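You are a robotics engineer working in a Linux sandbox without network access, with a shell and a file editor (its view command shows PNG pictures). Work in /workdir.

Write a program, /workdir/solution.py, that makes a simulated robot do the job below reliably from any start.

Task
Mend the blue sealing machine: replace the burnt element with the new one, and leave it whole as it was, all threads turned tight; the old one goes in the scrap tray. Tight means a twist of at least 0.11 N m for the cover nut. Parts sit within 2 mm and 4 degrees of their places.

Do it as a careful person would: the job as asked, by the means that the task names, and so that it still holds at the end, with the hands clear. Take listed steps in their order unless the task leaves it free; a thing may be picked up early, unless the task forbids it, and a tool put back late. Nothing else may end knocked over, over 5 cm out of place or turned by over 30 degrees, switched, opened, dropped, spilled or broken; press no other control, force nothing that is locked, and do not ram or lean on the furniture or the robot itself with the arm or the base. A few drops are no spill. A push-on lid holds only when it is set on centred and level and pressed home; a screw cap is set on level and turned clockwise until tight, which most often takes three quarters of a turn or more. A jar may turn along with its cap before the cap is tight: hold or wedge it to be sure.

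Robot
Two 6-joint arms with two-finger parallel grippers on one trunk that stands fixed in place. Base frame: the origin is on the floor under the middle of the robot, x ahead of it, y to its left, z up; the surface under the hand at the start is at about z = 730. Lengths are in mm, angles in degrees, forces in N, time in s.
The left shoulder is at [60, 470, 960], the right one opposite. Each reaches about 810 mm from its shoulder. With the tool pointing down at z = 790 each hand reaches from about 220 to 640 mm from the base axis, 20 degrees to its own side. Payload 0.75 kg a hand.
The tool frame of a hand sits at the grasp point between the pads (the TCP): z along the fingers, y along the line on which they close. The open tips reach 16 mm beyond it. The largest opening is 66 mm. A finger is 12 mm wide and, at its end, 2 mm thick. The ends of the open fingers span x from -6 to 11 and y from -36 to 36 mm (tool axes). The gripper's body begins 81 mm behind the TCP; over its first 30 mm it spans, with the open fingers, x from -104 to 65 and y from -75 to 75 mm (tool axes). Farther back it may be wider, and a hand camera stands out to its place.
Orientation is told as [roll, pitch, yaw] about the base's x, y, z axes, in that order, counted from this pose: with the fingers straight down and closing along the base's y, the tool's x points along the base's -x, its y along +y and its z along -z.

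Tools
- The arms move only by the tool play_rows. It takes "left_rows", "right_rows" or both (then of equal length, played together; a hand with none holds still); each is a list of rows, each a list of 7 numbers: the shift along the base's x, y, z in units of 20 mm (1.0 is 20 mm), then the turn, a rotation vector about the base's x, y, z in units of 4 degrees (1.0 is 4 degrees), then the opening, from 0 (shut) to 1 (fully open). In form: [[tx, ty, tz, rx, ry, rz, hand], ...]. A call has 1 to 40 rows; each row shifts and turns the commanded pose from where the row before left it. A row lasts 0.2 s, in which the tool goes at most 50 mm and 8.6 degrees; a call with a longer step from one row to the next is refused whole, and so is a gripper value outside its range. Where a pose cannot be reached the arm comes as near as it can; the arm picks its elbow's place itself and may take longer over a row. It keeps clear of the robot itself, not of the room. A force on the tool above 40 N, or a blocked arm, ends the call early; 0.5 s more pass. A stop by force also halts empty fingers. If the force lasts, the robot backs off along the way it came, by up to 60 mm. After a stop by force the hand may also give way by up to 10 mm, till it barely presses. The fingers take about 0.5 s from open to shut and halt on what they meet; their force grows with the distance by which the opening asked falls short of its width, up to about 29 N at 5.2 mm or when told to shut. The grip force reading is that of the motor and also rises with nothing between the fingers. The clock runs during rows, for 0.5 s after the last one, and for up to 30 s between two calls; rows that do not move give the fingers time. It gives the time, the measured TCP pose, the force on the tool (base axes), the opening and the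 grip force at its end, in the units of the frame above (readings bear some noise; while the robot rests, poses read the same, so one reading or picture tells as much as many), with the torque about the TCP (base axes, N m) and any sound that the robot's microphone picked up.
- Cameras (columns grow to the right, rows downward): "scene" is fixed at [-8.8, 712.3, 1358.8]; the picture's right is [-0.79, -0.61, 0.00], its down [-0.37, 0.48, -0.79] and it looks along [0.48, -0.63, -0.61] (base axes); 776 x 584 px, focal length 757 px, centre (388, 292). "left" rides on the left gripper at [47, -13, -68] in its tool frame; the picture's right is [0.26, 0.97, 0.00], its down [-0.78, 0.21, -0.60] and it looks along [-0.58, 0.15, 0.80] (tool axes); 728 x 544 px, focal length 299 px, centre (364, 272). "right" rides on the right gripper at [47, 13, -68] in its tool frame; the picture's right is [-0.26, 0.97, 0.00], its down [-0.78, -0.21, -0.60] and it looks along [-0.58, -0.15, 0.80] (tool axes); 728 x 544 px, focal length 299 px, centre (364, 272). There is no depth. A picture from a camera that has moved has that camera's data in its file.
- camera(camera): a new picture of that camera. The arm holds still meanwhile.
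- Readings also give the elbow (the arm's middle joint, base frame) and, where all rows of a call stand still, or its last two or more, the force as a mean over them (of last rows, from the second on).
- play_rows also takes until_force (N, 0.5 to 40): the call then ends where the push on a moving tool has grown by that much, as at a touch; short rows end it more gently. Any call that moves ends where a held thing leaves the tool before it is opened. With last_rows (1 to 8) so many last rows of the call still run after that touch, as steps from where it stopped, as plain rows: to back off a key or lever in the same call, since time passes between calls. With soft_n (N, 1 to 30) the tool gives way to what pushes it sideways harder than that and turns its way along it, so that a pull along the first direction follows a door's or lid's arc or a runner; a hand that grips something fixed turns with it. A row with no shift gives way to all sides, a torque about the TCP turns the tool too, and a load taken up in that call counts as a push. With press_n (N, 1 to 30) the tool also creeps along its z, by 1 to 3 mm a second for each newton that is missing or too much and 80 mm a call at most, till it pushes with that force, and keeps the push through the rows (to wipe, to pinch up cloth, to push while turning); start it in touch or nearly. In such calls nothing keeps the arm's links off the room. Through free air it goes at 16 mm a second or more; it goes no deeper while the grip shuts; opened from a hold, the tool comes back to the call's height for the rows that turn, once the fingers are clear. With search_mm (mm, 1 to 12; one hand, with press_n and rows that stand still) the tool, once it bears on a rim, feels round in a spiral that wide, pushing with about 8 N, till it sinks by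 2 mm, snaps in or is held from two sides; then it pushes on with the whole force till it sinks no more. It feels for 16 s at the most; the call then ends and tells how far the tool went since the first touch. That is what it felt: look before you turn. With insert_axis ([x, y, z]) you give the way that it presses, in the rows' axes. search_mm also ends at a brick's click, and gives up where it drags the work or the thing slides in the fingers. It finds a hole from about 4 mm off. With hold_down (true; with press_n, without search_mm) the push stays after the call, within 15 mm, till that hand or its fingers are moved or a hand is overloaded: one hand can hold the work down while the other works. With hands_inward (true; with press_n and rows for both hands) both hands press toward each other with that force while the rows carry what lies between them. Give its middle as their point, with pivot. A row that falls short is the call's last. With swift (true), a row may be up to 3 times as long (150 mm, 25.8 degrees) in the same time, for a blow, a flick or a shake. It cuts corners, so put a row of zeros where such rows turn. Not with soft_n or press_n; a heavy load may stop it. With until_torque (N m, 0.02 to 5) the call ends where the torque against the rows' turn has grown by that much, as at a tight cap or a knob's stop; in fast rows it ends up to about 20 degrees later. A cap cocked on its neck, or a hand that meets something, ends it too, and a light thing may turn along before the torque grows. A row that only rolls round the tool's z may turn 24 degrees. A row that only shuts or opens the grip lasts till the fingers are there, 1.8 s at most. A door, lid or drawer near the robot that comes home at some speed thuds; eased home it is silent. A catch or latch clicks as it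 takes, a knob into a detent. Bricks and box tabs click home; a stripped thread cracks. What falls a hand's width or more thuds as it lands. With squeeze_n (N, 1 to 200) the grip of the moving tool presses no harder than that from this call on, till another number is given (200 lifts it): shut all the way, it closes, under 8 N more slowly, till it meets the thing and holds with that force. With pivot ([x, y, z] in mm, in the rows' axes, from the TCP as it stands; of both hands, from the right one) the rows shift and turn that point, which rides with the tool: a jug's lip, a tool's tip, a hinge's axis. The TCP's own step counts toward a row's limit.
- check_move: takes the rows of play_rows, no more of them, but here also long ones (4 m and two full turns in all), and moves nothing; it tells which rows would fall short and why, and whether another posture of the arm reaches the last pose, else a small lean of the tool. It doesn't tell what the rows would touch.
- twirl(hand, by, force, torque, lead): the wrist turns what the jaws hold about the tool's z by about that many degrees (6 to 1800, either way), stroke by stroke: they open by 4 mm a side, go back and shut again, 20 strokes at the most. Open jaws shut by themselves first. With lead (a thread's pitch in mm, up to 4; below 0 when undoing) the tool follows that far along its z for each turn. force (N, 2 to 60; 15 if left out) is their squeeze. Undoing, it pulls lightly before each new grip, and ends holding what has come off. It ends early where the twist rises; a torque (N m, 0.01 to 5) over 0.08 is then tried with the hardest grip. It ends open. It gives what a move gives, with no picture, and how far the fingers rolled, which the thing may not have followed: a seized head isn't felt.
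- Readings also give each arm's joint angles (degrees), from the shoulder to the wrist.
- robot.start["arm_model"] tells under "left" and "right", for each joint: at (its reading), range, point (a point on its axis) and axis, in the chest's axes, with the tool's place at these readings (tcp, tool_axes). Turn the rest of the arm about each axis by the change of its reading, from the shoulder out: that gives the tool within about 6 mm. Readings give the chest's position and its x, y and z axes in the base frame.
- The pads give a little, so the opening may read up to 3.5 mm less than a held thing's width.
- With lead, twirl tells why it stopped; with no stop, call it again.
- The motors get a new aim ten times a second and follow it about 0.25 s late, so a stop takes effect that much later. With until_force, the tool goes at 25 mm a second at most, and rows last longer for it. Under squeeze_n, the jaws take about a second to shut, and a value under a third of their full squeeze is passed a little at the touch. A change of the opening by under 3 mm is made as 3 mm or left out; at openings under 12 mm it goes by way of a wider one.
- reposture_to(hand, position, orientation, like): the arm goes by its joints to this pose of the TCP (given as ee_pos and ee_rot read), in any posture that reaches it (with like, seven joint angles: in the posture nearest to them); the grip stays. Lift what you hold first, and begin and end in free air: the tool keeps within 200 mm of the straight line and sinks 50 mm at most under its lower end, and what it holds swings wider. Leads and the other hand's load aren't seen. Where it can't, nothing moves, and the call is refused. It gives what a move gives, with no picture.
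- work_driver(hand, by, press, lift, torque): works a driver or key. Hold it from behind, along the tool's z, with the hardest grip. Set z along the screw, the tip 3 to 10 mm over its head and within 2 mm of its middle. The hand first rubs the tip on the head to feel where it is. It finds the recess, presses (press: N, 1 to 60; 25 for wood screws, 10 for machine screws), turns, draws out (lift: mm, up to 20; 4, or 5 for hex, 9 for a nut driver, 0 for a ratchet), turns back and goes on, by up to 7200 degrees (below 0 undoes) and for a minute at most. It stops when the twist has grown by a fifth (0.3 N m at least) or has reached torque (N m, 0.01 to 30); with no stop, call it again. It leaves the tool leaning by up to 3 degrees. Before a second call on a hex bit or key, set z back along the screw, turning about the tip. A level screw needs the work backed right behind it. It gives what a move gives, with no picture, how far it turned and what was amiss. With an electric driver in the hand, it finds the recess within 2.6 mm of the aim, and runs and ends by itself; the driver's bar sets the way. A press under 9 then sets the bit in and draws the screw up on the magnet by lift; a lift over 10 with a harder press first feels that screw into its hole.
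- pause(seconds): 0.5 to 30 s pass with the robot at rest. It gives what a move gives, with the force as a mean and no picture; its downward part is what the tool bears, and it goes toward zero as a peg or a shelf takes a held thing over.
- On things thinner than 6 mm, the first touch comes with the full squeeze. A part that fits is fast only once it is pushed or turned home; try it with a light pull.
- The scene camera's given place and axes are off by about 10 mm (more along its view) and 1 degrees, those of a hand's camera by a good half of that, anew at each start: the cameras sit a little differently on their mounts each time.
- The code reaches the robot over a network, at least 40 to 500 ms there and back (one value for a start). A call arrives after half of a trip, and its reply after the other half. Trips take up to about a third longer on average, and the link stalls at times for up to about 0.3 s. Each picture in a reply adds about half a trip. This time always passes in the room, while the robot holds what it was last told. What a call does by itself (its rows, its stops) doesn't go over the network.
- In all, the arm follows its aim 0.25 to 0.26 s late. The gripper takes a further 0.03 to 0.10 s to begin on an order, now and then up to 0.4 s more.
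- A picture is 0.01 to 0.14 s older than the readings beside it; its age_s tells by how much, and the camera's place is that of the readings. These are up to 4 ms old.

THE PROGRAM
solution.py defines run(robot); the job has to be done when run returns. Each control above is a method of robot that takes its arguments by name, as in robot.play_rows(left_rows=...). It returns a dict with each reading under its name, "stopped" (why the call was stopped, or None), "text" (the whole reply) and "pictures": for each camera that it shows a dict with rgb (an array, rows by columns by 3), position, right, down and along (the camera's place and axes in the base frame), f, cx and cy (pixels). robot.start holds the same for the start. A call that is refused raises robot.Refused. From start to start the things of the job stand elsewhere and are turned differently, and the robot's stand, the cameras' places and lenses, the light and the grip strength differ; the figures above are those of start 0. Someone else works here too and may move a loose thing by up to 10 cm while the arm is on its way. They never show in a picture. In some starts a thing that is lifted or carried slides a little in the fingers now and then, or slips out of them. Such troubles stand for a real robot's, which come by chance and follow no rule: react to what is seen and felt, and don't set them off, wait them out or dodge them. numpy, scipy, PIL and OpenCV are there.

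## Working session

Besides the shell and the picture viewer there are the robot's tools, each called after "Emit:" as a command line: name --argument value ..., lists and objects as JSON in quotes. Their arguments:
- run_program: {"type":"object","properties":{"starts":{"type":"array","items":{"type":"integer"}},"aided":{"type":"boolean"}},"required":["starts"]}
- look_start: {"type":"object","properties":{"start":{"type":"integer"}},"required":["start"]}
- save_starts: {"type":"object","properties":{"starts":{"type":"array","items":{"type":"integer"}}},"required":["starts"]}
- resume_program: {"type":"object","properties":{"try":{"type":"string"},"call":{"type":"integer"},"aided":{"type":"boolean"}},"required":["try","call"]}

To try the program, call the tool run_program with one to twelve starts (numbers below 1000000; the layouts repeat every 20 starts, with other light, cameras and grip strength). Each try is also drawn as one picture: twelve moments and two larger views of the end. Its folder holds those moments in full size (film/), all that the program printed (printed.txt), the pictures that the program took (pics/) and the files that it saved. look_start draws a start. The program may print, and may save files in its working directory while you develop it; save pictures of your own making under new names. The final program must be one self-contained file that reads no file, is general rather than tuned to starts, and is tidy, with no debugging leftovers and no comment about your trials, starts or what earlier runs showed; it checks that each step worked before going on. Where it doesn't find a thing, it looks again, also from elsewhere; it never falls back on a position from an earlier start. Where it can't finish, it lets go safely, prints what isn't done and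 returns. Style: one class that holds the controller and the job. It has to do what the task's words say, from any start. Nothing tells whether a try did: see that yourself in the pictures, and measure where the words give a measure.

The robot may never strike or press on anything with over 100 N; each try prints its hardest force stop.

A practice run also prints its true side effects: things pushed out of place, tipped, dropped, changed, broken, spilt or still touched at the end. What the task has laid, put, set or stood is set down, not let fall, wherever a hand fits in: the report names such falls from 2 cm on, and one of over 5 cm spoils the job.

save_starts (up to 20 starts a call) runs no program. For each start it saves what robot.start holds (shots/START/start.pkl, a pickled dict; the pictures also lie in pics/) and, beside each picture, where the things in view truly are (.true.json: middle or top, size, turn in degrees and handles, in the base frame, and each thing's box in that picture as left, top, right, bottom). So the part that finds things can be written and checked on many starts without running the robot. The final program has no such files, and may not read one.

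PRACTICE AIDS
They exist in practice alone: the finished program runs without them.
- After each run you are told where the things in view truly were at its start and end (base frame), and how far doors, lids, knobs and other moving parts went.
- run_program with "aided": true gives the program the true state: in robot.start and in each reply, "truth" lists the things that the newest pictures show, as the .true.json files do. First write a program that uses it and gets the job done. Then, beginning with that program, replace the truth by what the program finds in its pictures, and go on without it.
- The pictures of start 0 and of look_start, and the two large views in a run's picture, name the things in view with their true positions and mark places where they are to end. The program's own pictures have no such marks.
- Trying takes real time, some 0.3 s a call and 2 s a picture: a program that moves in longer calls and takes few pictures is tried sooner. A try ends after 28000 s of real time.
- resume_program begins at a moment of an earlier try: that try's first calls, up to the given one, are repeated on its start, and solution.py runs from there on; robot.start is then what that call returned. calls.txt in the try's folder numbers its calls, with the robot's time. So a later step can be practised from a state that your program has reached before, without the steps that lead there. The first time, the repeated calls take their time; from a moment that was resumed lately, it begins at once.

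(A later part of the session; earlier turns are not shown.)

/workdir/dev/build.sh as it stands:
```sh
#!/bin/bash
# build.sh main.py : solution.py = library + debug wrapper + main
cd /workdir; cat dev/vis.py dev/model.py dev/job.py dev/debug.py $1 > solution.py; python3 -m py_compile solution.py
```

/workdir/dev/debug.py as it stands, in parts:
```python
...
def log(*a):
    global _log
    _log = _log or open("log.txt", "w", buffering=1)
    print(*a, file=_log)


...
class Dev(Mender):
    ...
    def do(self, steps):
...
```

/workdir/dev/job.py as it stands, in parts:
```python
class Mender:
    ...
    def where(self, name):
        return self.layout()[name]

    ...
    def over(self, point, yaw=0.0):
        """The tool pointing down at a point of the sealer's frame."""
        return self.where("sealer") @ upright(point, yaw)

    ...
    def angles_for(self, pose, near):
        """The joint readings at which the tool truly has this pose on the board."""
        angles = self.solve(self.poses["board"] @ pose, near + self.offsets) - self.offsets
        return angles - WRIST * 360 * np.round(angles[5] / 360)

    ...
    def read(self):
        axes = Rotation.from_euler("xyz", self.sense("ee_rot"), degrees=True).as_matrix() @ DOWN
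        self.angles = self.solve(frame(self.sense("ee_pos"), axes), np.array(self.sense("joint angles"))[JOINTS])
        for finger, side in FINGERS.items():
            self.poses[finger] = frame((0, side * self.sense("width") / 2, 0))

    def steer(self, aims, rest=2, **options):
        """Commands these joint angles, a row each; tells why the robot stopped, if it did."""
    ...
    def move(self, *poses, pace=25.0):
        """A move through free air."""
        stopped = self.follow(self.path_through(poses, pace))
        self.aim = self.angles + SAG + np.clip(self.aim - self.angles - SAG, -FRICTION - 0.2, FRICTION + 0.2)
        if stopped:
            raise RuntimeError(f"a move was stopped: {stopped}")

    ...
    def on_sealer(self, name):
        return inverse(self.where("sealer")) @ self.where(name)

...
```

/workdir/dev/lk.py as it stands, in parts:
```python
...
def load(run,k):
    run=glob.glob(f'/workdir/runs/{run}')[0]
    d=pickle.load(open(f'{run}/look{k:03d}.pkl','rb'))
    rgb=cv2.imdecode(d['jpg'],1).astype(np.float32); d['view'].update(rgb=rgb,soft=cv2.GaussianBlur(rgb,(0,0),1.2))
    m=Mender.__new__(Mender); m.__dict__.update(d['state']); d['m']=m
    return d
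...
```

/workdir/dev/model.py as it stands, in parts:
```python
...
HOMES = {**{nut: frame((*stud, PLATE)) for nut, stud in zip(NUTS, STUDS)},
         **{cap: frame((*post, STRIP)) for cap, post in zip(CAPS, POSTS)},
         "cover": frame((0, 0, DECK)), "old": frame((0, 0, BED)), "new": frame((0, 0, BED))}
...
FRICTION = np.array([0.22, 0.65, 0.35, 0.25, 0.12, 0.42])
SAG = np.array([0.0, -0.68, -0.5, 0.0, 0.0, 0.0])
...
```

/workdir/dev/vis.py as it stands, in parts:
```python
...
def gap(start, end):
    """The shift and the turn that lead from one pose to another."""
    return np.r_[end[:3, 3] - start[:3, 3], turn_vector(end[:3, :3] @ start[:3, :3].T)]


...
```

View /workdir/start0/pics/000_scene.png

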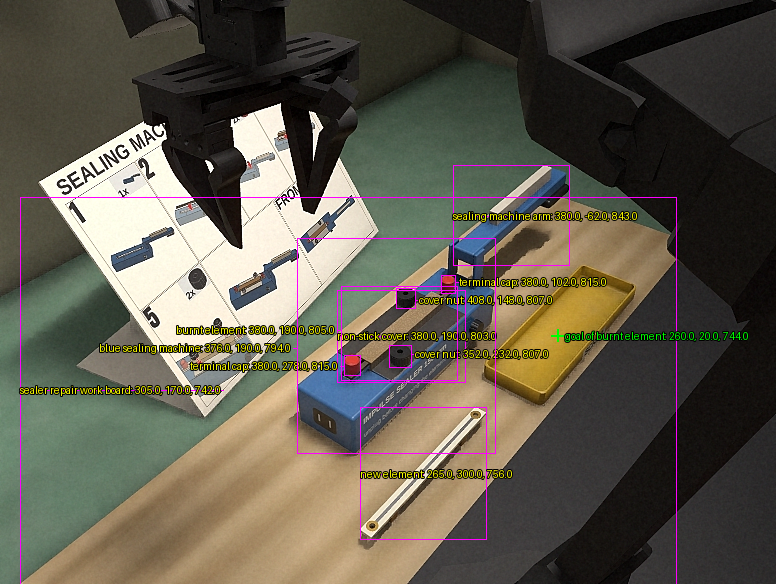

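```bash
cd /workdir; grep -n "step fit_cover" runs/014_start7/log.txt; awk '/step fit_cover/{f=1} f' runs/014_start7/log.txt | cut -c1-230 | head -90
```

```text
164:== step fit_cover
== step fit_cover
      . [485] t=834.3 p=[ -3.16 -90.63 144.82] yaw=-91.4 tilt=[-1.51 -0.75] F=[-0.5, -0.4, -5.7] M=[0.0, -0.1, 0.02] w=27.0 g=0.0 lag=[ 0.01 -0.7  -0.34  0.35  0.02 -0.26]
      . [487] t=844.7 p=[-100.37 -381.47  150.74] yaw=-0.0 tilt=[0.56 0.79] F=[1.5, 1.4, -2.4] M=[0.02, -0.09, -0.11] w=66.0 g=0.1 lag=[-0.31 -0.03  0.71 -0.53 -1.03 -0.16]
look 115 [488] board:0.00[ 0.23 -0.05 -0.37] sealer:0.00[0. 0. 0.] cover:0.95[-0.05 -0.15  0.01  0.11] len=243
      . [489] t=851.8 p=[-110.96 -385.09   47.66] yaw=-89.8 tilt=[ 0.29 -0.82] F=[1.3, -1.0, 3.8] M=[0.0, 0.14, 0.02] w=33.9 g=0.0 lag=[-0.8   0.92  0.59  0.93 -0.17 -1.68]
look 116 [490] board:0.00[-0.36  0.12  0.59] sealer:0.00[0. 0. 0.] cover:0.85[ 0.24  0.36 -0.02 -0.11] len=231
      . [491] t=853.5 p=[-113.06 -383.67   35.81] yaw=-89.6 tilt=[ 0.12 -0.3 ] F=[-5.3, 3.2, 3.7] M=[-0.02, 0.1, -0.08] w=33.9 g=0.0 lag=[-0.65  1.18 -0.43  0.95 -0.16 -1.18]
look 117 [492] board:0.00[-0.    0.14  0.61] sealer:0.00[0. 0. 0.] cover:0.83[-0.07 -0.07 -0.    0.  ] len=229
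      . [493] t=855.1 p=[-111.08 -385.01   19.76] yaw=-89.4 tilt=[0.12 0.07] F=[-4.9, 2.3, 3.8] M=[0.01, 0.1, -0.01] w=33.9 g=0.0 lag=[-0.27  0.47 -0.15  0.24 -0.12  0.06]
      . [494] t=856.4 p=[-112.36 -384.58   20.36] yaw=-89.5 tilt=[-0.28  0.17] F=[2.4, 1.4, -5.6] M=[-0.1, -0.11, -0.06] w=33.9 g=0.1 lag=[ 0.15 -0.72  0.57 -0.22 -0.43  0.75]
look 118 [495] board:0.00[-0.3   0.13  0.74] sealer:0.00[0. 0. 0.] cover:0.75[-0.03 -0.31 -0.02 -0.04] len=215
      . [496] t=858.3 p=[-111.39 -385.67   20.74] yaw=-89.7 tilt=[ 0.14 -0.12] F=[5.2, -0.8, 0.0] M=[0.08, 0.17, -0.03] w=21.3 g=33.1 lag=[ 0.16 -0.64  0.55  0.21 -0.03  0.05]
      . [497] t=861.2 p=[-109.46 -386.06   37.99] yaw=-89.7 tilt=[0.2  0.03] F=[-1.3, 0.2, -6.9] M=[-0.04, -0.1, -0.01] w=21.3 g=33.7 lag=[ 0.23 -0.7   0.31 -0.06 -0.48  0.19]
look 119 [498] board:0.00[0. 0. 0.] sealer:0.00[0. 0. 0.] cover:0.72[ 0.28 -0.96  0.76 -0.82 -0.09 -0.07] len=206
      . [499] t=869.7 p=[-59.43  -2.91 117.51] yaw=-90.2 tilt=[0.16 0.54] F=[1.6, 0.2, 2.9] M=[-0.09, 0.04, 0.04] w=21.3 g=32.9 lag=[ 0.36  0.34  0.06  0.22  0.37 -0.01]
look 120 [500] board:0.00[-0.25 -0.04 -0.74] sealer:0.84[ 1.49 -0.41 -0.12] cover:0.72[-0.09 -0.12 -0.18  0.5  -0.16 -0.22] len=374
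      . [501] t=872.0 p=[-3.01 -2.38 92.56] yaw=-89.5 tilt=[-0.48 -0.41] F=[-8.8, -6.9, 1.3] M=[0.15, -0.02, -0.13] w=21.3 g=33.6 lag=[-0.2   0.3  -0.77  0.06  0.54 -0.29]
      . [502] t=873.2 p=[-1.98  0.21 95.22] yaw=-89.4 tilt=[-0.59  0.  ] F=[-2.7, -1.4, -3.7] M=[0.1, -0.05, 0.09] w=21.3 g=32.4 lag=[-0.31 -1.06 -0.48  0.12  0.1  -0.02]
look 121 [503] board:0.00[-0.35 -0.12 -0.  ] sealer:0.49[-1.59  0.56  0.37] cover:0.83[-0.07  0.05 -0.09  0.03  0.08 -0.03] len=225
      . [504] t=874.9 p=[-0.97  0.11 93.03] yaw=-89.7 tilt=[-0.34  0.17] F=[-7.0, -4.9, 0.5] M=[0.08, 0.02, -0.01] w=21.3 g=33.2 lag=[-0.34  0.26 -0.48  0.07  0.2  -0.2 ]
      . [505] t=876.2 p=[-1.14 -0.89 93.29] yaw=-90.1 tilt=[-0.36 -0.14] F=[0.4, 0.2, -2.9] M=[0.12, -0.04, 0.11] w=21.3 g=33.4 lag=[-0.38 -1.01  0.22 -0.17 -0.28  0.1 ]
      . [506] t=877.5 p=[-0.62 -0.61 93.49] yaw=-90.1 tilt=[-0.26 -0.04] F=[3.4, 3.2, -4.7] M=[-0.06, -0.03, -0.06] w=21.3 g=33.0 lag=[-0.4  -1.    0.32  0.27 -0.53 -0.71]
      . [507] t=878.9 p=[ 0.43  0.11 93.98] yaw=-89.5 tilt=[0.06 0.18] F=[6.0, 6.7, -3.5] M=[-0.08, 0.07, -0.06] w=21.3 g=32.6 lag=[-0.42 -0.95  0.42  0.35 -0.25 -0.46]
      . [508] t=880.2 p=[ 1.09  0.76 96.09] yaw=-89.7 tilt=[0.36 0.57] F=[8.4, 6.8, -5.8] M=[-0.02, -0.1, 0.17] w=21.3 g=32.6 lag=[-0.4  -0.62  0.4   0.27  0.28  0.28]
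look 122 [509] board:0.00[-0.43 -0.22  0.1 ] sealer:0.57[-0.74  1.05  0.3 ] cover:0.81[-0.01 -0.04 -0.02  0.02  0.01 -0.  ] len=226
   before [ 1.93 -0.05 18.85  0.51 -0.49 -0.3 ]
      . [510] t=883.3 p=[ 1.65 -2.64 90.51] yaw=-89.8 tilt=[0.28 0.06] F=[-3.0, -1.7, 2.5] M=[0.0, 0.09, -0.09] w=21.3 g=33.1 lag=[ 0.26  0.84  0.28  0.2  -0.05 -0.29]
look 123 [511] board:0.00[-0.87 -0.21  0.1 ] sealer:0.76[ 1.32 -1.12 -0.58] cover:0.79[ 0.01 -0.02  0.    0.02  0.04 -0.02] len=242
   after [ 0.55 -1.32 13.63 -0.08 -0.27  0.45]
      . [512] t=885.0 p=[ 0.31 -1.71 91.14] yaw=-89.1 tilt=[ 0.28 -0.04] F=[-0.3, 1.2, -1.9] M=[-0.04, 0.11, -0.03] w=21.3 g=33.4 lag=[-0.01  0.01  0.03  0.09 -0.09  0.05]
      . [513] t=886.3 p=[-0.57  0.11 96.04] yaw=-89.5 tilt=[-0.45  0.06] F=[0.8, 1.0, -5.0] M=[-0.05, -0.06, 0.13] w=21.3 g=33.5 lag=[ 0.23 -0.84  0.03  0.09 -0.17  0.63]
look 124 [514] board:0.00[-0.46 -0.2   0.09] sealer:0.52[-0.94  1.06  0.45] cover:0.81[ 0.    0.05  0.01 -0.03 -0.    0.02] len=225
      . [515] t=888.0 p=[ 2.84 -0.56 97.46] yaw=-90.0 tilt=[0.54 0.35] F=[9.0, 7.0, -3.6] M=[0.06, 0.02, 0.08] w=21.3 g=33.3 lag=[ 0.42 -0.6   0.67  0.06 -0.13  0.35]
      . [516] t=889.3 p=[-0.2  -1.34 96.33] yaw=-89.5 tilt=[-0.25  0.27] F=[2.9, 2.4, 0.8] M=[-0.14, 0.02, -0.01] w=21.3 g=32.8 lag=[ 0.61  0.69  0.57  0.08 -0.36  0.25]
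      . [517] t=890.6 p=[-1.13 -1.04 94.58] yaw=-89.6 tilt=[-0.15 -0.15] F=[-3.2, -3.2, 1.5] M=[0.02, 0.07, 0.1] w=21.3 g=32.8 lag=[ 0.36  0.74  0.52  0.01 -0.65  0.53]
      . [518] t=891.9 p=[-0.5   0.74 94.73] yaw=-89.4 tilt=[-0.05  0.36] F=[-4.8, -4.7, 2.0] M=[-0.09, 0.04, -0.08] w=21.3 g=32.9 lag=[-0.07  0.77  0.17  0.14 -0.3   0.08]
      . [519] t=893.2 p=[ 0.81  0.72 93.88] yaw=-89.7 tilt=[0.45 0.35] F=[-1.7, -0.1, 1.1] M=[0.1, -0.07, 0.06] w=21.3 g=33.3 lag=[-0.14  0.77  0.3   0.    0.31  0.5 ]
look 125 [520] board:0.00[-0.28 -0.22  0.11] sealer:0.62[-0.04  0.66  0.15] cover:0.81[-0.01 -0.04 -0.02 -0.01 -0.04  0.  ] len=229
   before [ 1.09  0.33 16.37  0.2  -0.51 -0.11]
      . [521] t=895.8 p=[ 1.33  1.5  91.64] yaw=-89.5 tilt=[0.59 0.77] F=[0.1, 0.0, 3.6] M=[-0.07, 0.14, -0.05] w=21.3 g=33.2 lag=[-0.17  1.26  0.08  0.25  0.53 -0.03]
look 126 [522] board:0.00[-0.15 -0.27  0.12] sealer:0.74[ 0.03  0.05 -0.02] cover:0.80[-0.01  0.12  0.02  0.1   0.07  0.02] len=243
   after [ 1.6   1.96 14.2   0.76 -0.57  0.2 ]
      . [523] t=897.5 p=[ 1.59  1.25 91.49] yaw=-89.4 tilt=[0.7  0.83] F=[0.8, -0.5, -0.6] M=[-0.01, 0.16, 0.09] w=21.3 g=33.4 lag=[ 0.01  0.02 -0.04  0.07  0.1   0.07]
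      . [524] t=898.8 p=[-1.03 -2.88 92.21] yaw=-90.0 tilt=[-0.02 -0.39] F=[2.5, 1.6, -5.9] M=[0.13, -0.05, 0.05] w=21.3 g=33.1 lag=[ 0.31 -0.34 -0.8   0.22  0.98  0.21]
      . [525] t=900.1 p=[-0.44 -0.57 96.3 ] yaw=-89.3 tilt=[-0.31 -0.06] F=[-1.1, 0.0, -5.2] M=[0.03, -0.11, -0.06] w=21.3 g=32.8 lag=[ 0.36 -0.61 -0.38  0.22  0.08  0.25]
look 127 [526] board:0.00[-0.04 -0.21  0.09] sealer:0.52[-0.28  0.03  0.27] cover:0.83[-0.01 -0.12 -0.01  0.15  0.03  0.01] len=225
      . [527] t=901.8 p=[ 0.99 -0.12 96.73] yaw=-89.8 tilt=[ 0.15 -0.23] F=[6.5, 4.6, -3.6] M=[-0.04, 0.12, 0.04] w=21.3 g=33.0 lag=[ 0.37 -0.44  0.57  0.03 -0.42  0.46]
      . [528] t=903.1 p=[-0.68  1.09 94.2 ] yaw=-89.6 tilt=[0.06 0.27] F=[3.6, 1.8, 1.0] M=[-0.08, 0.06, -0.07] w=21.3 g=33.4 lag=[ 0.32  0.62  0.4   0.03 -0.02 -0.04]
      . [529] t=904.4 p=[ 0.08 -0.48 94.72] yaw=-90.0 tilt=[ 0.14 -0.34] F=[-7.0, -6.0, 0.0] M=[0.1, -0.05, -0.01] w=21.3 g=32.9 lag=[-0.01  0.67 -0.04  0.13 -0.21  0.13]
look 128 [530] board:0.00[ 0.06 -0.23  0.11] sealer:0.56[-0.33 -0.12  0.13] cover:0.82[ 0.01  0.07  0.   -0.03  0.08 -0.01] len=227
   before [ 0.55 -0.26 17.3  -0.26 -0.03 -0.43]
      . [531] t=907.2 p=[ 0.61  0.58 91.04] yaw=-89.8 tilt=[0.39 0.08] F=[1.5, 0.8, 6.7] M=[-0.06, 0.11, -0.05] w=21.3 g=33.0 lag=[-0.09  0.97  0.74  0.4  -0.45 -0.35]
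look 129 [532] board:0.00[-0.34 -0.3   0.03] sealer:0.74[ 1.94 -0.04 -0.98] cover:0.80[-0.04  0.06 -0.02  0.51  0.25  0.04] len=238
   after [-1.05  0.84 14.12  0.71  0.08  0.96]
      . [533] t=908.9 p=[-0.33  0.63 92.63] yaw=-88.7 tilt=[0.41 0.07] F=[-1.1, -1.5, -1.2] M=[-0.01, 0.12, -0.06] w=21.3 g=33.0 lag=[-0.   -0.01  0.28  0.15 -0.25  0.04]
      . [534] t=910.2 p=[-0.77 -0.66 94.67] yaw=-89.8 tilt=[ 0.26 -0.67] F=[-0.4, 0.3, -4.7] M=[0.03, 0.04, 0.07] w=21.3 g=33.0 lag=[ 0.36 -0.58 -0.19 -0.09  0.11  0.49]
      . [535] t=911.5 p=[-1.4  -0.33 96.57] yaw=-89.6 tilt=[ 0.06 -0.86] F=[0.6, -0.7, -5.5] M=[0.08, -0.02, 0.08] w=21.3 g=33.4 lag=[ 0.28 -0.78 -0.11  0.05 -0.22  0.53]
look 130 [536] board:0.00[-0.04 -0.22  0.07] sealer:0.50[-1.   -0.15  0.52] cover:0.82[ 0.    0.01  0.02 -0.03 -0.02  0.01] len=225
      . [537] t=913.1 p=[-0.5   1.76 95.92] yaw=-89.7 tilt=[ 0.42 -0.14] F=[7.0, 6.0, -4.4] M=[0.02, -0.11, -0.08] w=21.3 g=32.5 lag=[-0.16 -0.62  0.56  0.1  -0.14 -0.17]
      . [538] t=914.4 p=[-1.81  0.14 93.99] yaw=-89.7 tilt=[ 0.12 -0.64] F=[-2.4, -2.1, 1.7] M=[0.0, 0.06, 0.08] w=21.3 g=33.0 lag=[-0.28  0.52  0.47 -0.17 -0.16  0.53]
      . [539] t=915.7 p=[-0.3   0.35 94.07] yaw=-89.7 tilt=[ 0.32 -0.64] F=[-6.3, -6.1, 0.0] M=[-0.01, 0.11, 0.06] w=21.3 g=33.1 lag=[-0.36  0.4   0.01 -0.11 -0.36  0.51]
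look 131 [540] board:0.00[-0.02 -0.25  0.11] sealer:0.59[-0.55 -0.02  0.17] cover:0.83[-0.    0.04  0.01  0.    0.03 -0.01] len=228
   before [ 0.38  0.45 16.73 -0.07  0.03 -0.09]
      . [541] t=918.4 p=[ 2.14  1.39 91.46] yaw=-89.8 tilt=[ 0.88 -0.01] F=[0.3, 1.3, 5.2] M=[-0.02, 0.15, -0.03] w=21.3 g=32.7 lag=[-0.29  0.8   0.83 -0.05 -0.18 -0.14]
look 132 [542] board:0.00[-0.21 -0.26  0.13] sealer:0.71[0.11 0.36 0.02] cover:0.81[-0.03  0.02 -0.02  0.16  0.06  0.01] len=243
   after [ 2.35  1.38 14.33  0.7  -0.44 -0.03]
      . [543] t=920.1 p=[ 2.51  1.47 92.45] yaw=-89.6 tilt=[1.   0.01] F=[1.1, 1.1, -2.7] M=[-0.07, 0.05, -0.01] w=21.3 g=33.0 lag=[-0.03  0.01  0.16  0.06 -0.08  0.15]
      . [544] t=921.4 p=[-0.85 -2.8  94.28] yaw=-90.1 tilt=[ 0.06 -1.3 ] F=[0.0, -1.2, -5.3] M=[0.13, -0.04, 0.06] w=21.3 g=33.0 lag=[ 0.19 -0.85  0.01  0.08 -0.28  0.24]
      . [545] t=922.7 p=[ 0.   -0.3  97.71] yaw=-89.7 tilt=[ 0.58 -0.69] F=[-0.3, -0.1, -6.0] M=[-0.05, 0.02, -0.09] w=21.3 g=32.7 lag=[ 0.19 -0.81 -0.09  0.4  -0.16 -0.32]
look 133 [546] board:0.00[ 0.08 -0.23  0.12] sealer:0.49[-0.3   0.04  0.11] cover:0.85[-0.01 -0.01  0.01  0.1   0.05  0.02] len=224
      . [547] t=924.4 p=[ 1.    0.77 95.93] yaw=-89.8 tilt=[ 0.77 -0.53] F=[0.0, -1.2, 1.6] M=[-0.12, 0.06, 0.03] w=21.3 g=32.4 lag=[ 0.23  0.57  0.73  0.08 -0.18  0.08]
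      . [548] t=925.6 p=[-0.13  0.44 94.63] yaw=-89.9 tilt=[ 0.57 -0.74] F=[-1.4, -1.9, 1.0] M=[0.09, -0.01, 0.08] w=21.3 g=33.6 lag=[ 0.19  0.59  0.58 -0.1  -0.04  0.41]
      . [549] t=926.9 p=[-0.8  -0.5  94.12] yaw=-89.8 tilt=[ 0.27 -1.03] F=[-2.0, -0.8, 1.2] M=[0.06, 0.03, -0.14] w=21.3 g=32.9 lag=[-0.06  0.5   0.66 -0.07 -0.38 -0.33]
      . [550] t=928.2 p=[-0.74  0.29 93.63] yaw=-89.5 tilt=[ 0.39 -0.82] F=[8.1, 8.1, -3.9] M=[-0.09, 0.04, -0.1] w=21.3 g=33.1 lag=[-0.15 -0.8   0.57  0.07 -0.35 -0.03]
      . [551] t=929.5 p=[-0.16 -0.37 93.5 ] yaw=-89.8 tilt=[ 0.68 -0.84] F=[9.1, 7.9, -4.4] M=[-0.04, 0.01, 0.14] w=21.3 g=32.6 lag=[-0.22 -0.78  0.33  0.05 -0.01  0.43]
look 134 [552] board:0.00[-0.09 -0.24  0.12] sealer:0.58[-0.19  0.24  0.13] cover:0.84[-0.   -0.01 -0.02  0.04  0.09 -0.03] len=228
   before [ 0.29 -0.57 16.32  0.01 -0.09 -0.14]
      . [553] t=932.2 p=[-0.37  0.17 91.08] yaw=-89.7 tilt=[ 0.89 -0.43] F=[-0.9, -0.6, 6.1] M=[-0.05, 0.12, -0.06] w=21.3 g=33.1 lag=[ 0.06  1.09  0.17  0.08  0.02 -0.1 ]
look 135 [554] board:0.00[-0.14 -0.26  0.12] sealer:0.69[ 0.3   0.14 -0.11] cover:0.83[-0.03  0.29  0.02  0.24  0.14  0.06] len=230
   after [-0.36  0.49 13.81  0.67 -0.16  0.19]
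      . [555] t=933.9 p=[-0.77  0.11 91.23] yaw=-89.5 tilt=[ 0.9  -0.41] F=[1.3, 0.8, 0.0] M=[-0.03, 0.07, -0.09] w=21.3 g=33.4 lag=[-0.02  0.01 -0.   -0.   -0.    0.08]
      . [556] t=935.1 p=[-1.93 -2.69 93.78] yaw=-90.0 tilt=[ 0.26 -1.42] F=[-3.0, -2.9, -3.5] M=[0.13, -0.06, 0.09] w=21.3 g=32.7 lag=[ 0.33 -0.43 -0.62 -0.14  0.14  0.47]
      . [557] t=936.4 p=[-0.49 -1.89 95.17] yaw=-89.7 tilt=[ 0.58 -1.3 ] F=[-0.5, -0.4, -5.2] M=[0.15, -0.06, -0.11] w=21.3 g=32.9 lag=[ 0.44 -0.62 -0.79 -0.05  0.31  0.11]
look 136 [558] board:0.00[ 0.04 -0.23  0.12] sealer:0.52[-0.33  0.05  0.09] cover:0.85[-0.01 -0.21 -0.03  0.06 -0.02 -0.01] len=226
      . [559] t=938.1 p=[ 0.49  1.99 95.52] yaw=-89.8 tilt=[ 1.16 -0.74] F=[-2.1, -2.1, 1.5] M=[-0.11, 0.04, 0.11] w=21.3 g=33.5 lag=[ 0.3   0.83 -0.57  0.34  0.53  0.43]
      . [560] t=939.4 p=[-1.45  1.85 95.16] yaw=-89.3 tilt=[ 0.59 -0.92] F=[-7.2, -6.2, -0.1] M=[0.05, -0.11, -0.04] w=21.3 g=33.4 lag=[-0.18  0.88 -0.47 -0.16  0.22  0.19]
      . [561] t=940.7 p=[-0.59  1.08 93.81] yaw=-89.4 tilt=[ 0.78 -1.12] F=[-0.2, 0.1, 2.8] M=[0.01, 0.12, 0.08] w=21.3 g=33.4 lag=[-0.32  0.76  0.19 -0.13  0.18  0.79]
      . [562] t=942.0 p=[-1.07 -0.34 93.83] yaw=-90.3 tilt=[ 0.44 -1.25] F=[5.9, 6.3, -4.2] M=[-0.09, 0.02, 0.01] w=21.3 g=33.3 lag=[-0.31 -0.53  0.22  0.05  0.08  0.2 ]
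      . [563] t=943.3 p=[-1.55 -1.32 94.  ] yaw=-89.8 tilt=[ 0.36 -1.54] F=[-0.5, -0.8, -3.8] M=[0.17, -0.04, -0.13] w=21.3 g=33.3 lag=[-0.3  -0.56  0.19 -0.07 -0.39 -0.23]
look 137 [564] board:0.00[ 0.06 -0.23  0.11] sealer:0.53[-0.3  -0.03  0.11] cover:0.83[-0.   -0.06 -0.01  0.03  0.01 -0.01] len=226
```

```bash
cd /workdir; cat > /tmp/t.py <<'E'
exec(open('/workdir/dev/lk.py').read().split("if __name__")[0])
for k in range(119,146):
    try: d=load('014_start7',k)
    except Exception as e: break
    m=d['m']
    T={t['name']:t for t in d['truth']}
    if k==120: print(d['truth'])
    c=[t for t in d['truth'] if 'non-st' in t['name']]; b=[t for t in d['truth'] if 'blue' in t['name']]
    if c and b:
        c,b=c[0],b[0]
        print(k,c.get('centre'),c.get('yaw'),c.get('tilt'),b.get('centre'),b.get('yaw'),'est',gap(HOMES['cover'],m.on_sealer('cover')))
E
python3 /tmp/t.py
```

```text
119 [328.0, -549.0, 764.0] -88.0 0 [422.0, -160.0, 794.0] -88.0 est [-109.17 -384.84  -39.64    0.3     0.68    0.32]
[{'name': 'new element', 'centre': [426.0, -161.0, 805.0], 'size': [196.0, 14.0, 4.0], 'yaw': -88.0, 'tilt': 0, 'foot_top_z': [803.0, 807.0]}, {'name': 'non-stick cover', 'centre': [367.0, -164.0, 843.0], 'size': [140.0, 76.0, 13.0], 'yaw': -89.0, 'tilt': 1, 'foot_top_z': [836.0, 851.0]}, {'name': 'terminal cap', 'centre': [424.0, -72.0, 815.0], 'size': [16.0, 16.0, 15.0], 'yaw': -89.0, 'tilt': 0, 'foot_top_z': [807.0, 822.0]}, {'name': 'terminal cap', 'centre': [429.0, -248.0, 815.0], 'size': [16.0, 16.0, 15.0], 'yaw': -89.0, 'tilt': 0, 'foot_top_z': [807.0, 822.0]}, {'name': 'cover nut', 'centre': [278.0, -122.0, 748.0], 'size': [22.0, 22.0, 16.0], 'yaw': 31.0, 'tilt': 0, 'foot_top_z': [740.0, 756.0]}, {'name': 'cover nut', 'centre': [277.0, -170.0, 748.0], 'size':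 [22.0, 22.0, 16.0], 'yaw': 98.0, 'tilt': 0, 'foot_top_z': [740.0, 756.0]}, {'name': 'burnt element', 'centre': [310.0, -330.0, 746.0], 'size': [196.0, 14.0, 4.0], 'yaw': -90.0, 'tilt': 0, 'foot_top_z': [744.0, 748.0]}, {'name': 'scrap tray', 'top': [310.0, -330.0, 744.0], 'size': [240.0, 70.0], 'yaw': -90.0}, {'name': 'blue sealing machine', 'centre': [422.0, -160.0, 794.0], 'size': [270.0, 89.0, 108.0], 'yaw': -88.0, 'tilt': 0, 'foot_top_z': [740.0, 848.0]}, {'name': 'sealer repair work board', 'centre': [355.0, -180.0, 742.0], 'size': [900.0, 360.0, 24.0], 'yaw': -90.0, 'tilt': 0, 'foot_top_z': [730.0, 754.0]}, {'name': 'scrap tray', 'centre': [310.0, -330.0, 751.0], 'size': [250.0, 80.0, 22.0], 'yaw': -90.0, 'tilt': 0, 'foot_top_z': [740.0, 762.0]}, {'name': 'sealing machine arm', 'centre': [434.0, -413.0, 843.0], 'moves': 'turns', 'axis': [1.0, 0.03, 0.0], 'pivot': [430.0, -286.0, 838.0], 'now': 178.0, 'shut_open': [0.0, 178.0]}, {'name': 'sealer repair leaflet', 'centre': [673.0, -128.0, 863.0], 'size': [420.0, 193.0, 265.0], 'yaw': -95.0, 'tilt': 0, 'foot_top_z': [730.0, 995.0]}, {'name': 'kitchen scale', 'centre': [600.0, 500.0, 769.0], 'size': [170.0, 220.0, 18.0], 'yaw': -90.0, 'tilt': 0, 'foot_top_z': [760.0, 778.0]}]
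120 [367.0, -164.0, 843.0] -89.0 1 [422.0, -160.0, 794.0] -88.0 est [-59.1   -2.43  40.48  -0.17  -0.1   -0.31]
121 [425.0, -160.0, 821.0] -88.0 1 [422.0, -160.0, 794.0] -88.0 est [-2.96  0.47 17.69 -0.27 -0.26  0.31]
122 [428.0, -158.0, 822.0] -88.0 1 [422.0, -160.0, 794.0] -88.0 est [ 1.34  1.34 18.44  0.28 -0.39  0.01]
123 [427.0, -160.0, 816.0] -88.0 1 [422.0, -160.0, 794.0] -88.0 est [ 1.99 -2.18 12.76 -0.31 -0.2  -0.11]
124 [426.0, -159.0, 822.0] -88.0 0 [422.0, -160.0, 794.0] -88.0 est [-0.47  0.57 17.85 -0.28  0.56  0.2 ]
125 [427.0, -157.0, 820.0] -88.0 1 [422.0, -160.0, 794.0] -88.0 est [ 1.21  1.31 16.1  -0.01 -0.35  0.04]
126 [427.0, -156.0, 818.0] -87.0 1 [422.0, -160.0, 794.0] -88.0 est [ 1.8   2.22 14.02  0.39 -0.5   0.16]
127 [425.0, -158.0, 822.0] -87.0 0 [422.0, -160.0, 794.0] -88.0 est [-0.28  0.06 18.84 -0.39  0.47  0.36]
128 [426.0, -158.0, 821.0] -88.0 1 [422.0, -160.0, 794.0] -88.0 est [ 0.36 -0.16 17.36 -0.46  0.02 -0.3 ]
129 [426.0, -157.0, 817.0] -87.0 1 [422.0, -160.0, 794.0] -88.0 est [ 1.    1.14 13.78 -0.09 -0.13 -0.07]
130 [426.0, -158.0, 822.0] -88.0 1 [422.0, -160.0, 794.0] -88.0 est [-1.26  0.08 18.89 -0.61  0.37  0.13]
131 [426.0, -157.0, 820.0] -88.0 1 [422.0, -160.0, 794.0] -88.0 est [-0.01  0.71 16.71 -0.32  0.12  0.09]
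132 [428.0, -156.0, 818.0] -88.0 1 [422.0, -160.0, 794.0] -88.0 est [ 2.66  2.04 14.12  0.28 -0.36 -0.02]
133 [426.0, -157.0, 824.0] -88.0 1 [422.0, -160.0, 794.0] -88.0 est [ 0.43  0.18 20.17 -0.25  0.02  0.02]
134 [425.0, -158.0, 820.0] -88.0 1 [422.0, -160.0, 794.0] -88.0 est [ 0.27 -0.03 16.25 -0.26 -0.04  0.01]
135 [425.0, -157.0, 817.0] -87.0 1 [422.0, -160.0, 794.0] -88.0 est [ 0.13  0.66 13.65  0.18 -0.17  0.03]
136 [425.0, -159.0, 821.0] -87.0 1 [422.0, -160.0, 794.0] -88.0 est [-0.12 -1.39 17.71 -0.47  0.29  0.14]
137 [424.0, -159.0, 820.0] -87.0 1 [422.0, -160.0, 794.0] -88.0 est [-1.27 -1.15 16.69 -0.62  0.48  0.03]
138 [426.0, -158.0, 817.0] -87.0 0 [422.0, -160.0, 794.0] -88.0 est [ 1.1  -0.49 13.86 -0.5   0.19 -0.1 ]
139 [426.0, -156.0, 826.0] -88.0 1 [422.0, -160.0, 794.0] -88.0 est [ 0.98  2.17 22.43 -0.02 -0.1  -0.47]
140 [426.0, -158.0, 820.0] -87.0 1 [422.0, -160.0, 794.0] -88.0 est [ 1.25 -0.08 17.03 -0.31 -0.19 -0.09]
141 [426.0, -158.0, 817.0] -87.0 1 [422.0, -160.0, 794.0] -88.0 est [ 1.05 -0.02 14.32  0.05 -0.28 -0.2 ]
142 [426.0, -159.0, 821.0] -88.0 1 [422.0, -160.0, 794.0] -88.0 est [ 0.26 -0.38 18.09 -0.34  0.28 -0.18]
143 [425.0, -157.0, 821.0] -87.0 1 [422.0, -160.0, 794.0] -88.0 est [ 0.38  1.23 18.06 -0.08  0.04  0.14]
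144 [427.0, -159.0, 817.0] -87.0 1 [422.0, -160.0, 794.0] -88.0 est [ 2.5  -1.45 13.1  -0.17 -0.29  0.01]
```

```bash
cd /workdir; cat > dev/m4.py <<'E'
class X(Dev):
    def trial(m):
        rng=np.random.default_rng(1)
        base=np.array([0.4,0.7,0.4,0.6,0.5,1.0])
        for label,scale,shares in (("A",1,(1,1,0.6,0.3,0.12,0)),("B",1,(1,1,0.5,0.35,0.25,0.16,0.09,0.04,0)),("C",1,(1,1,0)),("D",2,(1,1,0.6,0.3,0.12,0)),("E",0.5,(1,1,0.5,0.3,0.12,0)),("dither",1,None)):
            trim=np.zeros(6); out=[]
            for k in range(6):
                pose=m.over((*rng.uniform(-40,40,2),135),(0,-90)[k%2])
                m.move(pose)
                for it in range(3):
                    target=m.angles_for(pose,m.angles)
                    if shares:
                        aim=target+SAG+FRICTION+trim
                        m.steer([aim-(base*scale+2*FRICTION)*s for s in shares])
                    else:
                        aim=target+SAG+trim
                        m.steer([aim+(FRICTION*1.5+0.3)*s*(-1)**j for j,s in enumerate(np.linspace(1,0,10)) for _ in range(2)])
                    miss=gap(pose,m.where("tool")); log(label,k,it,"miss",miss,"joints",m.angles-target,"trim",trim)
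                    out.append(miss)
                    trim+=(target-m.angles)*(1 if k==it==0 else 0.8)
            out=np.array(out).reshape(6,3,6)
            for it in range(3): print(label,it,np.sqrt((out[1:,it]**2).mean(0)))
def run(robot):
    m=X(robot)
    m.do([("calibrate",),("trial",)])
E
dev/build.sh dev/m4.py
```

```text
(no output)
```

Emit:
run_program --starts '[7]'

```text
start 7: the program ran to its end; ended at 534 s after 163 calls; force stops 0; side effects: none; picture: runs/015_start7/film.png
truly, at the start (base frame, mm): new element middle [315.0, -50.0, 756.0], turned -90.0 degrees; non-stick cover middle [430.0, -160.0, 803.0], turned -90.0 degrees; terminal cap middle [430.0, -72.0, 815.0], turned -90.0 degrees; terminal cap middle [430.0, -248.0, 815.0], turned -90.0 degrees; cover nut middle [402.0, -118.0, 807.0], turned -90.0 degrees; cover nut middle [458.0, -202.0, 807.0], turned -90.0 degrees; burnt element middle [430.0, -160.0, 805.0], turned -90.0 degrees; scrap tray top [310.0, -330.0, 744.0], turned -90.0 degrees; sealing machine arm middle [430.0, -412.0, 843.0], turned to 178.0 degrees (shut 0.0, open 178.0); blue sealing machine middle [426.0, -160.0, 794.0], turned -90.0 degrees; sealer repair work board middle [355.0, -180.0, 742.0], turned -90.0 degrees; scrap tray middle [310.0, -330.0, 751.0], turned -90.0 degrees; sealer repair leaflet middle [673.0, -128.0, 863.0], turned -95.0 degrees
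truly, at the end (base frame, mm): new element middle [315.0, -50.0, 756.0], turned -90.0 degrees; non-stick cover middle [430.0, -160.0, 803.0], turned -90.0 degrees; terminal cap middle [430.0, -72.0, 815.0], turned -90.0 degrees; terminal cap middle [430.0, -248.0, 815.0], turned -90.0 degrees; cover nut middle [402.0, -118.0, 807.0], turned -90.0 degrees; cover nut middle [458.0, -202.0, 807.0], turned -90.0 degrees; burnt element middle [430.0, -160.0, 805.0], turned -90.0 degrees; scrap tray top [310.0, -330.0, 744.0], turned -90.0 degrees; blue sealing machine middle [426.0, -160.0, 794.0], turned -90.0 degrees; sealer repair work board middle [355.0, -180.0, 742.0], turned -90.0 degrees; scrap tray middle [310.0, -330.0, 751.0], turned -90.0 degrees; sealing machine arm middle [430.0, -412.0, 843.0], turned to 178.0 degrees (shut 0.0, open 178.0); sealer repair leaflet middle [673.0, -128.0, 863.0], turned -95.0 degrees; kitchen scale middle [600.0, 500.0, 769.0], turned -90.0 degrees
truly, parts that move: sealing machine arm turns from 0 (shut) to 178 (open) degrees: 178 at the start, 178 to 178 on the way, 178 at the end; kitchen scale tare button slides from 0 (shut) to 2 (open) mm: -0 at the start, -0 to -0 on the way, -0 at the end
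A 0 [1.1  1.32 1.7  0.59 0.37 0.16]
A 1 [1.73 0.5  0.84 0.26 0.27 0.15]
A 2 [1.04 1.19 1.3  0.19 0.2  0.06]
B 0 [1.49 0.87 1.3  0.58 0.39 0.32]
B 1 [1.16 0.83 1.   0.32 0.28 0.19]
B 2 [1.44 0.87 0.82 0.26 0.26 0.11]
C 0 [1.24 0.72 2.09 0.41 0.43 0.19]
C 1 [1.51 1.05 2.2  0.27 0.23 0.15]
C 2 [1.04 1.08 1.17 0.18 0.15 0.17]
D 0 [1.27 1.37 1.57 0.52 0.27 0.12]
D 1 [1.08 0.7  2.37 0.27 0.29 0.18]
D 2 [0.77 0.74 1.04 0.22 0.16 0.15]
E 0 [1.33 1.23 0.77 0.53 0.48 0.12]
E 1 [0.94 0.56 0.78 0.25 0.17 0.12]
E 2 [0.35 0.71 0.45 0.17 0.18 0.13]
dither 0 [1.47 1.91 3.43 0.8  0.33 0.1 ]
dither 1 [1.5  1.53 2.47 0.21 0.24 0.12]
dither 2 [1.36 1.34 2.8  0.16 0.2  0.12]
```

```bash
cd /workdir; grep -E "^(A|E|dither) " runs/015_start7/log.txt | cut -c1-200
```

```text
A 0 0 miss [ 0.48 -0.01 -2.74 -0.03  0.37 -0.44] joints [-0.13  0.46 -0.27  0.24  0.1   0.23] trim [0. 0. 0. 0. 0. 0.]
A 0 1 miss [-1.36 -0.64 -1.81 -0.43  0.16  0.15] joints [ 0.13  0.12  0.15 -0.21  0.13  0.05] trim [ 0.13 -0.46  0.27 -0.24 -0.1  -0.23]
A 0 2 miss [ 1.48  0.63  3.6   0.28 -0.34 -0.03] joints [-0.05 -0.24 -0.29 -0.03  0.09 -0.02] trim [ 0.02 -0.55  0.14 -0.07 -0.2  -0.27]
A 1 0 miss [-1.43 -0.89  0.64 -0.16 -0.52  0.07] joints [ 0.25 -0.51  0.76 -0.52 -0.49  0.37] trim [ 0.06 -0.36  0.37 -0.05 -0.28 -0.26]
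A 1 1 miss [-3.24 -0.38 -0.64 -0.35  0.49  0.09] joints [ 0.2  -0.04  0.2   0.11  0.43  0.07] trim [-0.13  0.05 -0.23  0.37  0.12 -0.56]
A 1 2 miss [ 2.12 -0.75  2.3   0.36 -0.42 -0.02] joints [-0.22 -0.35  0.14 -0.05 -0.34 -0.18] trim [-0.29  0.08 -0.39  0.28 -0.22 -0.61]
A 2 0 miss [1.71 1.06 1.95 0.71 0.21 0.04] joints [-0.33  0.01 -0.42  0.74  0.11 -0.67] trim [-0.12  0.36 -0.51  0.32  0.05 -0.47]
A 2 1 miss [ 0.46  1.03 -0.41  0.1   0.22 -0.08] joints [-0.03  0.28 -0.39  0.24  0.22 -0.06] trim [ 0.14  0.35 -0.17 -0.27 -0.04  0.07]
A 2 2 miss [ 0.04 -1.6  -0.76 -0.01 -0.08 -0.1 ] joints [-0.13 -0.15  0.42 -0.07 -0.32  0.01] trim [ 0.17  0.13  0.15 -0.46 -0.21  0.11]
A 3 0 miss [-0.05 -1.13 -3.09 -0.67 -0.4  -0.34] joints [ 0.21  0.14  0.38 -0.83 -0.42  0.84] trim [ 0.27  0.25 -0.19 -0.41  0.05  0.1 ]
A 3 1 miss [-1.23  0.06 -0.37 -0.34  0.28  0.28] joints [ 0.13  0.13 -0.16 -0.1   0.45 -0.11] trim [ 0.1   0.14 -0.49  0.26  0.38 -0.57]
A 3 2 miss [ 0.11  1.13  1.44  0.16 -0.12 -0.03] joints [ 0.07 -0.08 -0.16  0.06  0.05  0.09] trim [-0.    0.03 -0.37  0.34  0.02 -0.48]
A 4 0 miss [-0.28 -1.72 -0.38  0.65  0.36 -0.01] joints [-0.47 -0.24  0.49  0.81 -0.34 -0.8 ] trim [-0.06  0.09 -0.24  0.3  -0.01 -0.55]
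A 4 1 miss [-0.85 -0.1   1.13  0.13 -0.01 -0.11] joints [ 0.01 -0.28  0.23  0.11 -0.04  0.08] trim [ 0.31  0.29 -0.64 -0.35  0.26  0.09]
A 4 2 miss [-0.04 -0.6  -0.37  0.13 -0.02 -0.02] joints [-0.1  -0.1   0.24  0.1  -0.24 -0.12] trim [ 0.3   0.51 -0.82 -0.44  0.29  0.03]
A 5 0 miss [ 0.98  1.6  -0.71 -0.6  -0.26  0.  ] joints [ 0.32  0.52 -0.77 -0.66  0.43  0.53] trim [ 0.38  0.58 -1.01 -0.52  0.48  0.12]
A 5 1 miss [-1.39 -0.14 -1.24 -0.29  0.12  0.07] joints [ 0.15  0.05  0.17 -0.16  0.07  0.12] trim [ 0.13  0.17 -0.39  0.01  0.14 -0.3 ]
A 5 2 miss [ 0.94 -1.53 -0.63  0.02  0.01  0.07] joints [-0.21 -0.01  0.14  0.03 -0.14 -0.29] trim [ 0.01  0.13 -0.53  0.13  0.09 -0.4 ]
E 0 0 miss [-0.6   0.21  0.35  0.36  0.26 -0.71] joints [-0.11 -0.12  0.14  0.47 -0.09  0.42] trim [0. 0. 0. 0. 0. 0.]
E 0 1 miss [-0.43  0.1  -0.69 -0.02  0.24  0.18] joints [-0.02  0.13 -0.07  0.17  0.13 -0.27] trim [ 0.11  0.12 -0.14 -0.47  0.09 -0.42]
E 0 2 miss [-0.85 -0.21 -1.51 -0.33  0.25 -0.02] joints [ 0.08  0.24 -0.1  -0.06  0.27  0.12] trim [ 0.13  0.02 -0.08 -0.61 -0.02 -0.2 ]
E 1 0 miss [ 2.33 -0.18  1.52 -0.35 -0.79  0.06] joints [ 0.12 -0.03 -0.25 -0.83 -0.08  0.32] trim [ 0.07 -0.17  0.   -0.56 -0.23 -0.3 ]
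E 1 1 miss [ 1.87 -0.02  0.62  0.05 -0.3  -0.06] joints [-0.08  0.06 -0.23 -0.16 -0.09  0.03] trim [-0.03 -0.15  0.2   0.1  -0.17 -0.55]
E 1 2 miss [-0.26 -0.87 -0.05 -0.25  0.21 -0.25] joints [-0.03  0.08 -0.13 -0.05  0.37  0.24] trim [ 0.04 -0.2   0.39  0.24 -0.1  -0.58]
E 2 0 miss [-1.3  -1.45  0.27  0.31  0.53  0.  ] joints [-0.26 -0.27  0.41  0.63  0.02 -0.5 ] trim [ 0.06 -0.26  0.49  0.28 -0.4  -0.77]
E 2 1 miss [0.3  0.39 0.81 0.2  0.13 0.1 ] joints [-0.09 -0.   -0.17  0.26  0.12 -0.29] trim [ 0.27 -0.04  0.16 -0.23 -0.41 -0.37]
E 2 2 miss [ 0.31  1.16  0.09  0.19 -0.06 -0.01] joints [ 0.03  0.07 -0.14  0.1  -0.11  0.01] trim [ 0.34 -0.04  0.29 -0.44 -0.51 -0.14]
E 3 0 miss [-0.72 -1.63 -0.44 -0.31 -0.47 -0.06] joints [ 0.14 -0.33  0.64 -0.6  -0.48  0.48] trim [ 0.32 -0.1   0.4  -0.52 -0.42 -0.14]
E 3 1 miss [ 0.18  0.01 -0.3  -0.4  -0.07  0.06] joints [ 0.14  0.17 -0.21 -0.39  0.24  0.26] trim [ 0.21  0.17 -0.11 -0.04 -0.04 -0.52]
E 3 2 miss [ 0.31  0.15 -0.55 -0.09  0.13  0.05] joints [-0.02  0.19 -0.2   0.01  0.16 -0.07] trim [ 0.09  0.03  0.06  0.28 -0.24 -0.73]
E 4 0 miss [-0.57  1.65 -0.34  0.8  -0.    0.17] joints [-0.05 -0.24  0.5   0.63 -0.79 -0.4 ] trim [ 0.11 -0.12  0.22  0.27 -0.37 -0.67]
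E 4 1 miss [-0.32  0.05  0.21  0.3   0.    0.07] joints [-0.06 -0.21  0.33  0.24 -0.32 -0.2 ] trim [ 0.15  0.07 -0.18 -0.24  0.26 -0.35]
E 4 2 miss [ 0.45 -0.47 -0.56 -0.21 -0.09 -0.13] joints [ 0.01  0.1  -0.06 -0.22  0.04  0.2 ] trim [ 0.2   0.23 -0.44 -0.43  0.52 -0.19]
E 5 0 miss [-0.95 -0.05 -0.54 -0.66 -0.19 -0.18] joints [ 0.31  0.06 -0.   -0.67  0.2   0.7 ] trim [ 0.19  0.16 -0.4  -0.26  0.49 -0.35]
E 5 1 miss [-0.81 -1.18  1.36 -0.13  0.19  0.22] joints [-0.05 -0.21  0.1   0.02  0.34 -0.28] trim [-0.06  0.11 -0.4   0.28  0.33 -0.91]
E 5 2 miss [ 0.41  0.42 -0.62 -0.03  0.29  0.02] joints [-0.05  0.33 -0.47  0.16  0.39 -0.12] trim [-0.02  0.27 -0.47  0.26  0.06 -0.69]
dither 0 0 miss [-0.27 -1.58  1.68  0.26  0.3  -0.29] joints [-0.31 -0.3   0.13  0.43  0.24 -0.22] trim [0. 0. 0. 0. 0. 0.]
dither 0 1 miss [ 3.32 -1.56 -0.5  -0.05 -0.1  -0.41] joints [-0.38  0.3  -0.39 -0.11  0.04  0.08] trim [ 0.31  0.3  -0.13 -0.43 -0.24  0.22]
dither 0 2 miss [-0.78  0.54  0.33  0.05  0.   -0.01] joints [ 0.1  -0.09  0.08  0.04 -0.02  0.09] trim [ 0.61  0.06  0.18 -0.34 -0.28  0.15]
dither 1 0 miss [-1.28  2.73 -3.66 -0.57 -0.4   0.09] joints [ 0.61  0.47 -0.1  -0.74 -0.3   0.76] trim [ 0.53  0.13  0.11 -0.37 -0.26  0.08]
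dither 1 1 miss [ 1.21 -2.9   4.56 -0.15 -0.41 -0.18] joints [-0.19 -0.65  0.23 -0.4   0.2   0.12] trim [ 0.05 -0.25  0.19  0.22 -0.02 -0.52]
dither 1 2 miss [-2.16 -0.16 -2.85 -0.25  0.28  0.08] joints [ 0.15  0.12  0.37 -0.01 -0.11  0.07] trim [ 0.2   0.28  0.    0.54 -0.19 -0.62]
dither 2 0 miss [0.93 0.98 2.63 0.81 0.43 0.1 ] joints [-0.34 -0.02 -0.49  0.96  0.38 -0.77] trim [ 0.08  0.18 -0.3   0.54 -0.1  -0.68]
dither 2 1 miss [ 2.71  0.   -2.07  0.29  0.03 -0.14] joints [-0.29  0.47 -0.4   0.27 -0.21 -0.24] trim [ 0.35  0.2   0.1  -0.23 -0.41 -0.06]
dither 2 2 miss [-1.95  0.58  0.88 -0.03 -0.16  0.05] joints [ 0.24 -0.37  0.46 -0.12 -0.21  0.23] trim [ 0.58 -0.17  0.42 -0.44 -0.24  0.13]
dither 3 0 miss [-2.61 -2.96 -5.6  -1.1  -0.11  0.09] joints [ 0.33  0.16  0.9  -0.96 -0.38  0.63] trim [ 0.39  0.12  0.05 -0.34 -0.07 -0.06]
dither 3 1 miss [ 0.35  1.67  1.4  -0.18 -0.1   0.03] joints [ 0.2   0.18 -0.59 -0.21  0.47  0.25] trim [ 0.13 -0.01 -0.67  0.43  0.23 -0.56]
dither 3 2 miss [ 0.46  1.27  3.71  0.02 -0.2  -0.07] joints [ 0.12 -0.17 -0.48 -0.12  0.49  0.24] trim [-0.03 -0.15 -0.2   0.6  -0.14 -0.76]
dither 4 0 miss [0.05 0.86 1.96 0.88 0.43 0.03] joints [-0.29 -0.19 -0.04  0.98 -0.03 -0.58] trim [-0.13 -0.02  0.19  0.7  -0.53 -0.95]
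dither 4 1 miss [ 1.42  0.3  -1.86  0.28  0.03  0.09] joints [-0.16  0.27 -0.12  0.24 -0.31 -0.32] trim [ 0.1   0.13  0.22 -0.09 -0.51 -0.49]
dither 4 2 miss [ 0.38 -1.98 -3.99 -0.23  0.23 -0.02] joints [-0.18  0.27  0.3  -0.02 -0.24 -0.15] trim [ 0.23 -0.08  0.32 -0.28 -0.26 -0.23]
dither 5 0 miss [-1.25  0.51  1.82 -0.49 -0.13 -0.13] joints [ 0.35 -0.1  -0.21 -0.49  0.55  0.68] trim [ 0.38 -0.3   0.08 -0.26 -0.07 -0.11]
dither 5 1 miss [ 0.51  0.59 -0.27 -0.08 -0.34 -0.06] joints [ 0.14  0.04 -0.01 -0.32 -0.23  0.34] trim [ 0.1  -0.22  0.25  0.13 -0.51 -0.66]
dither 5 2 miss [-0.59 -1.74  0.87  0.04 -0.06  0.23] joints [-0.11 -0.39  0.48 -0.01 -0.16 -0.33] trim [-0.01 -0.25  0.25  0.39 -0.32 -0.93]
```

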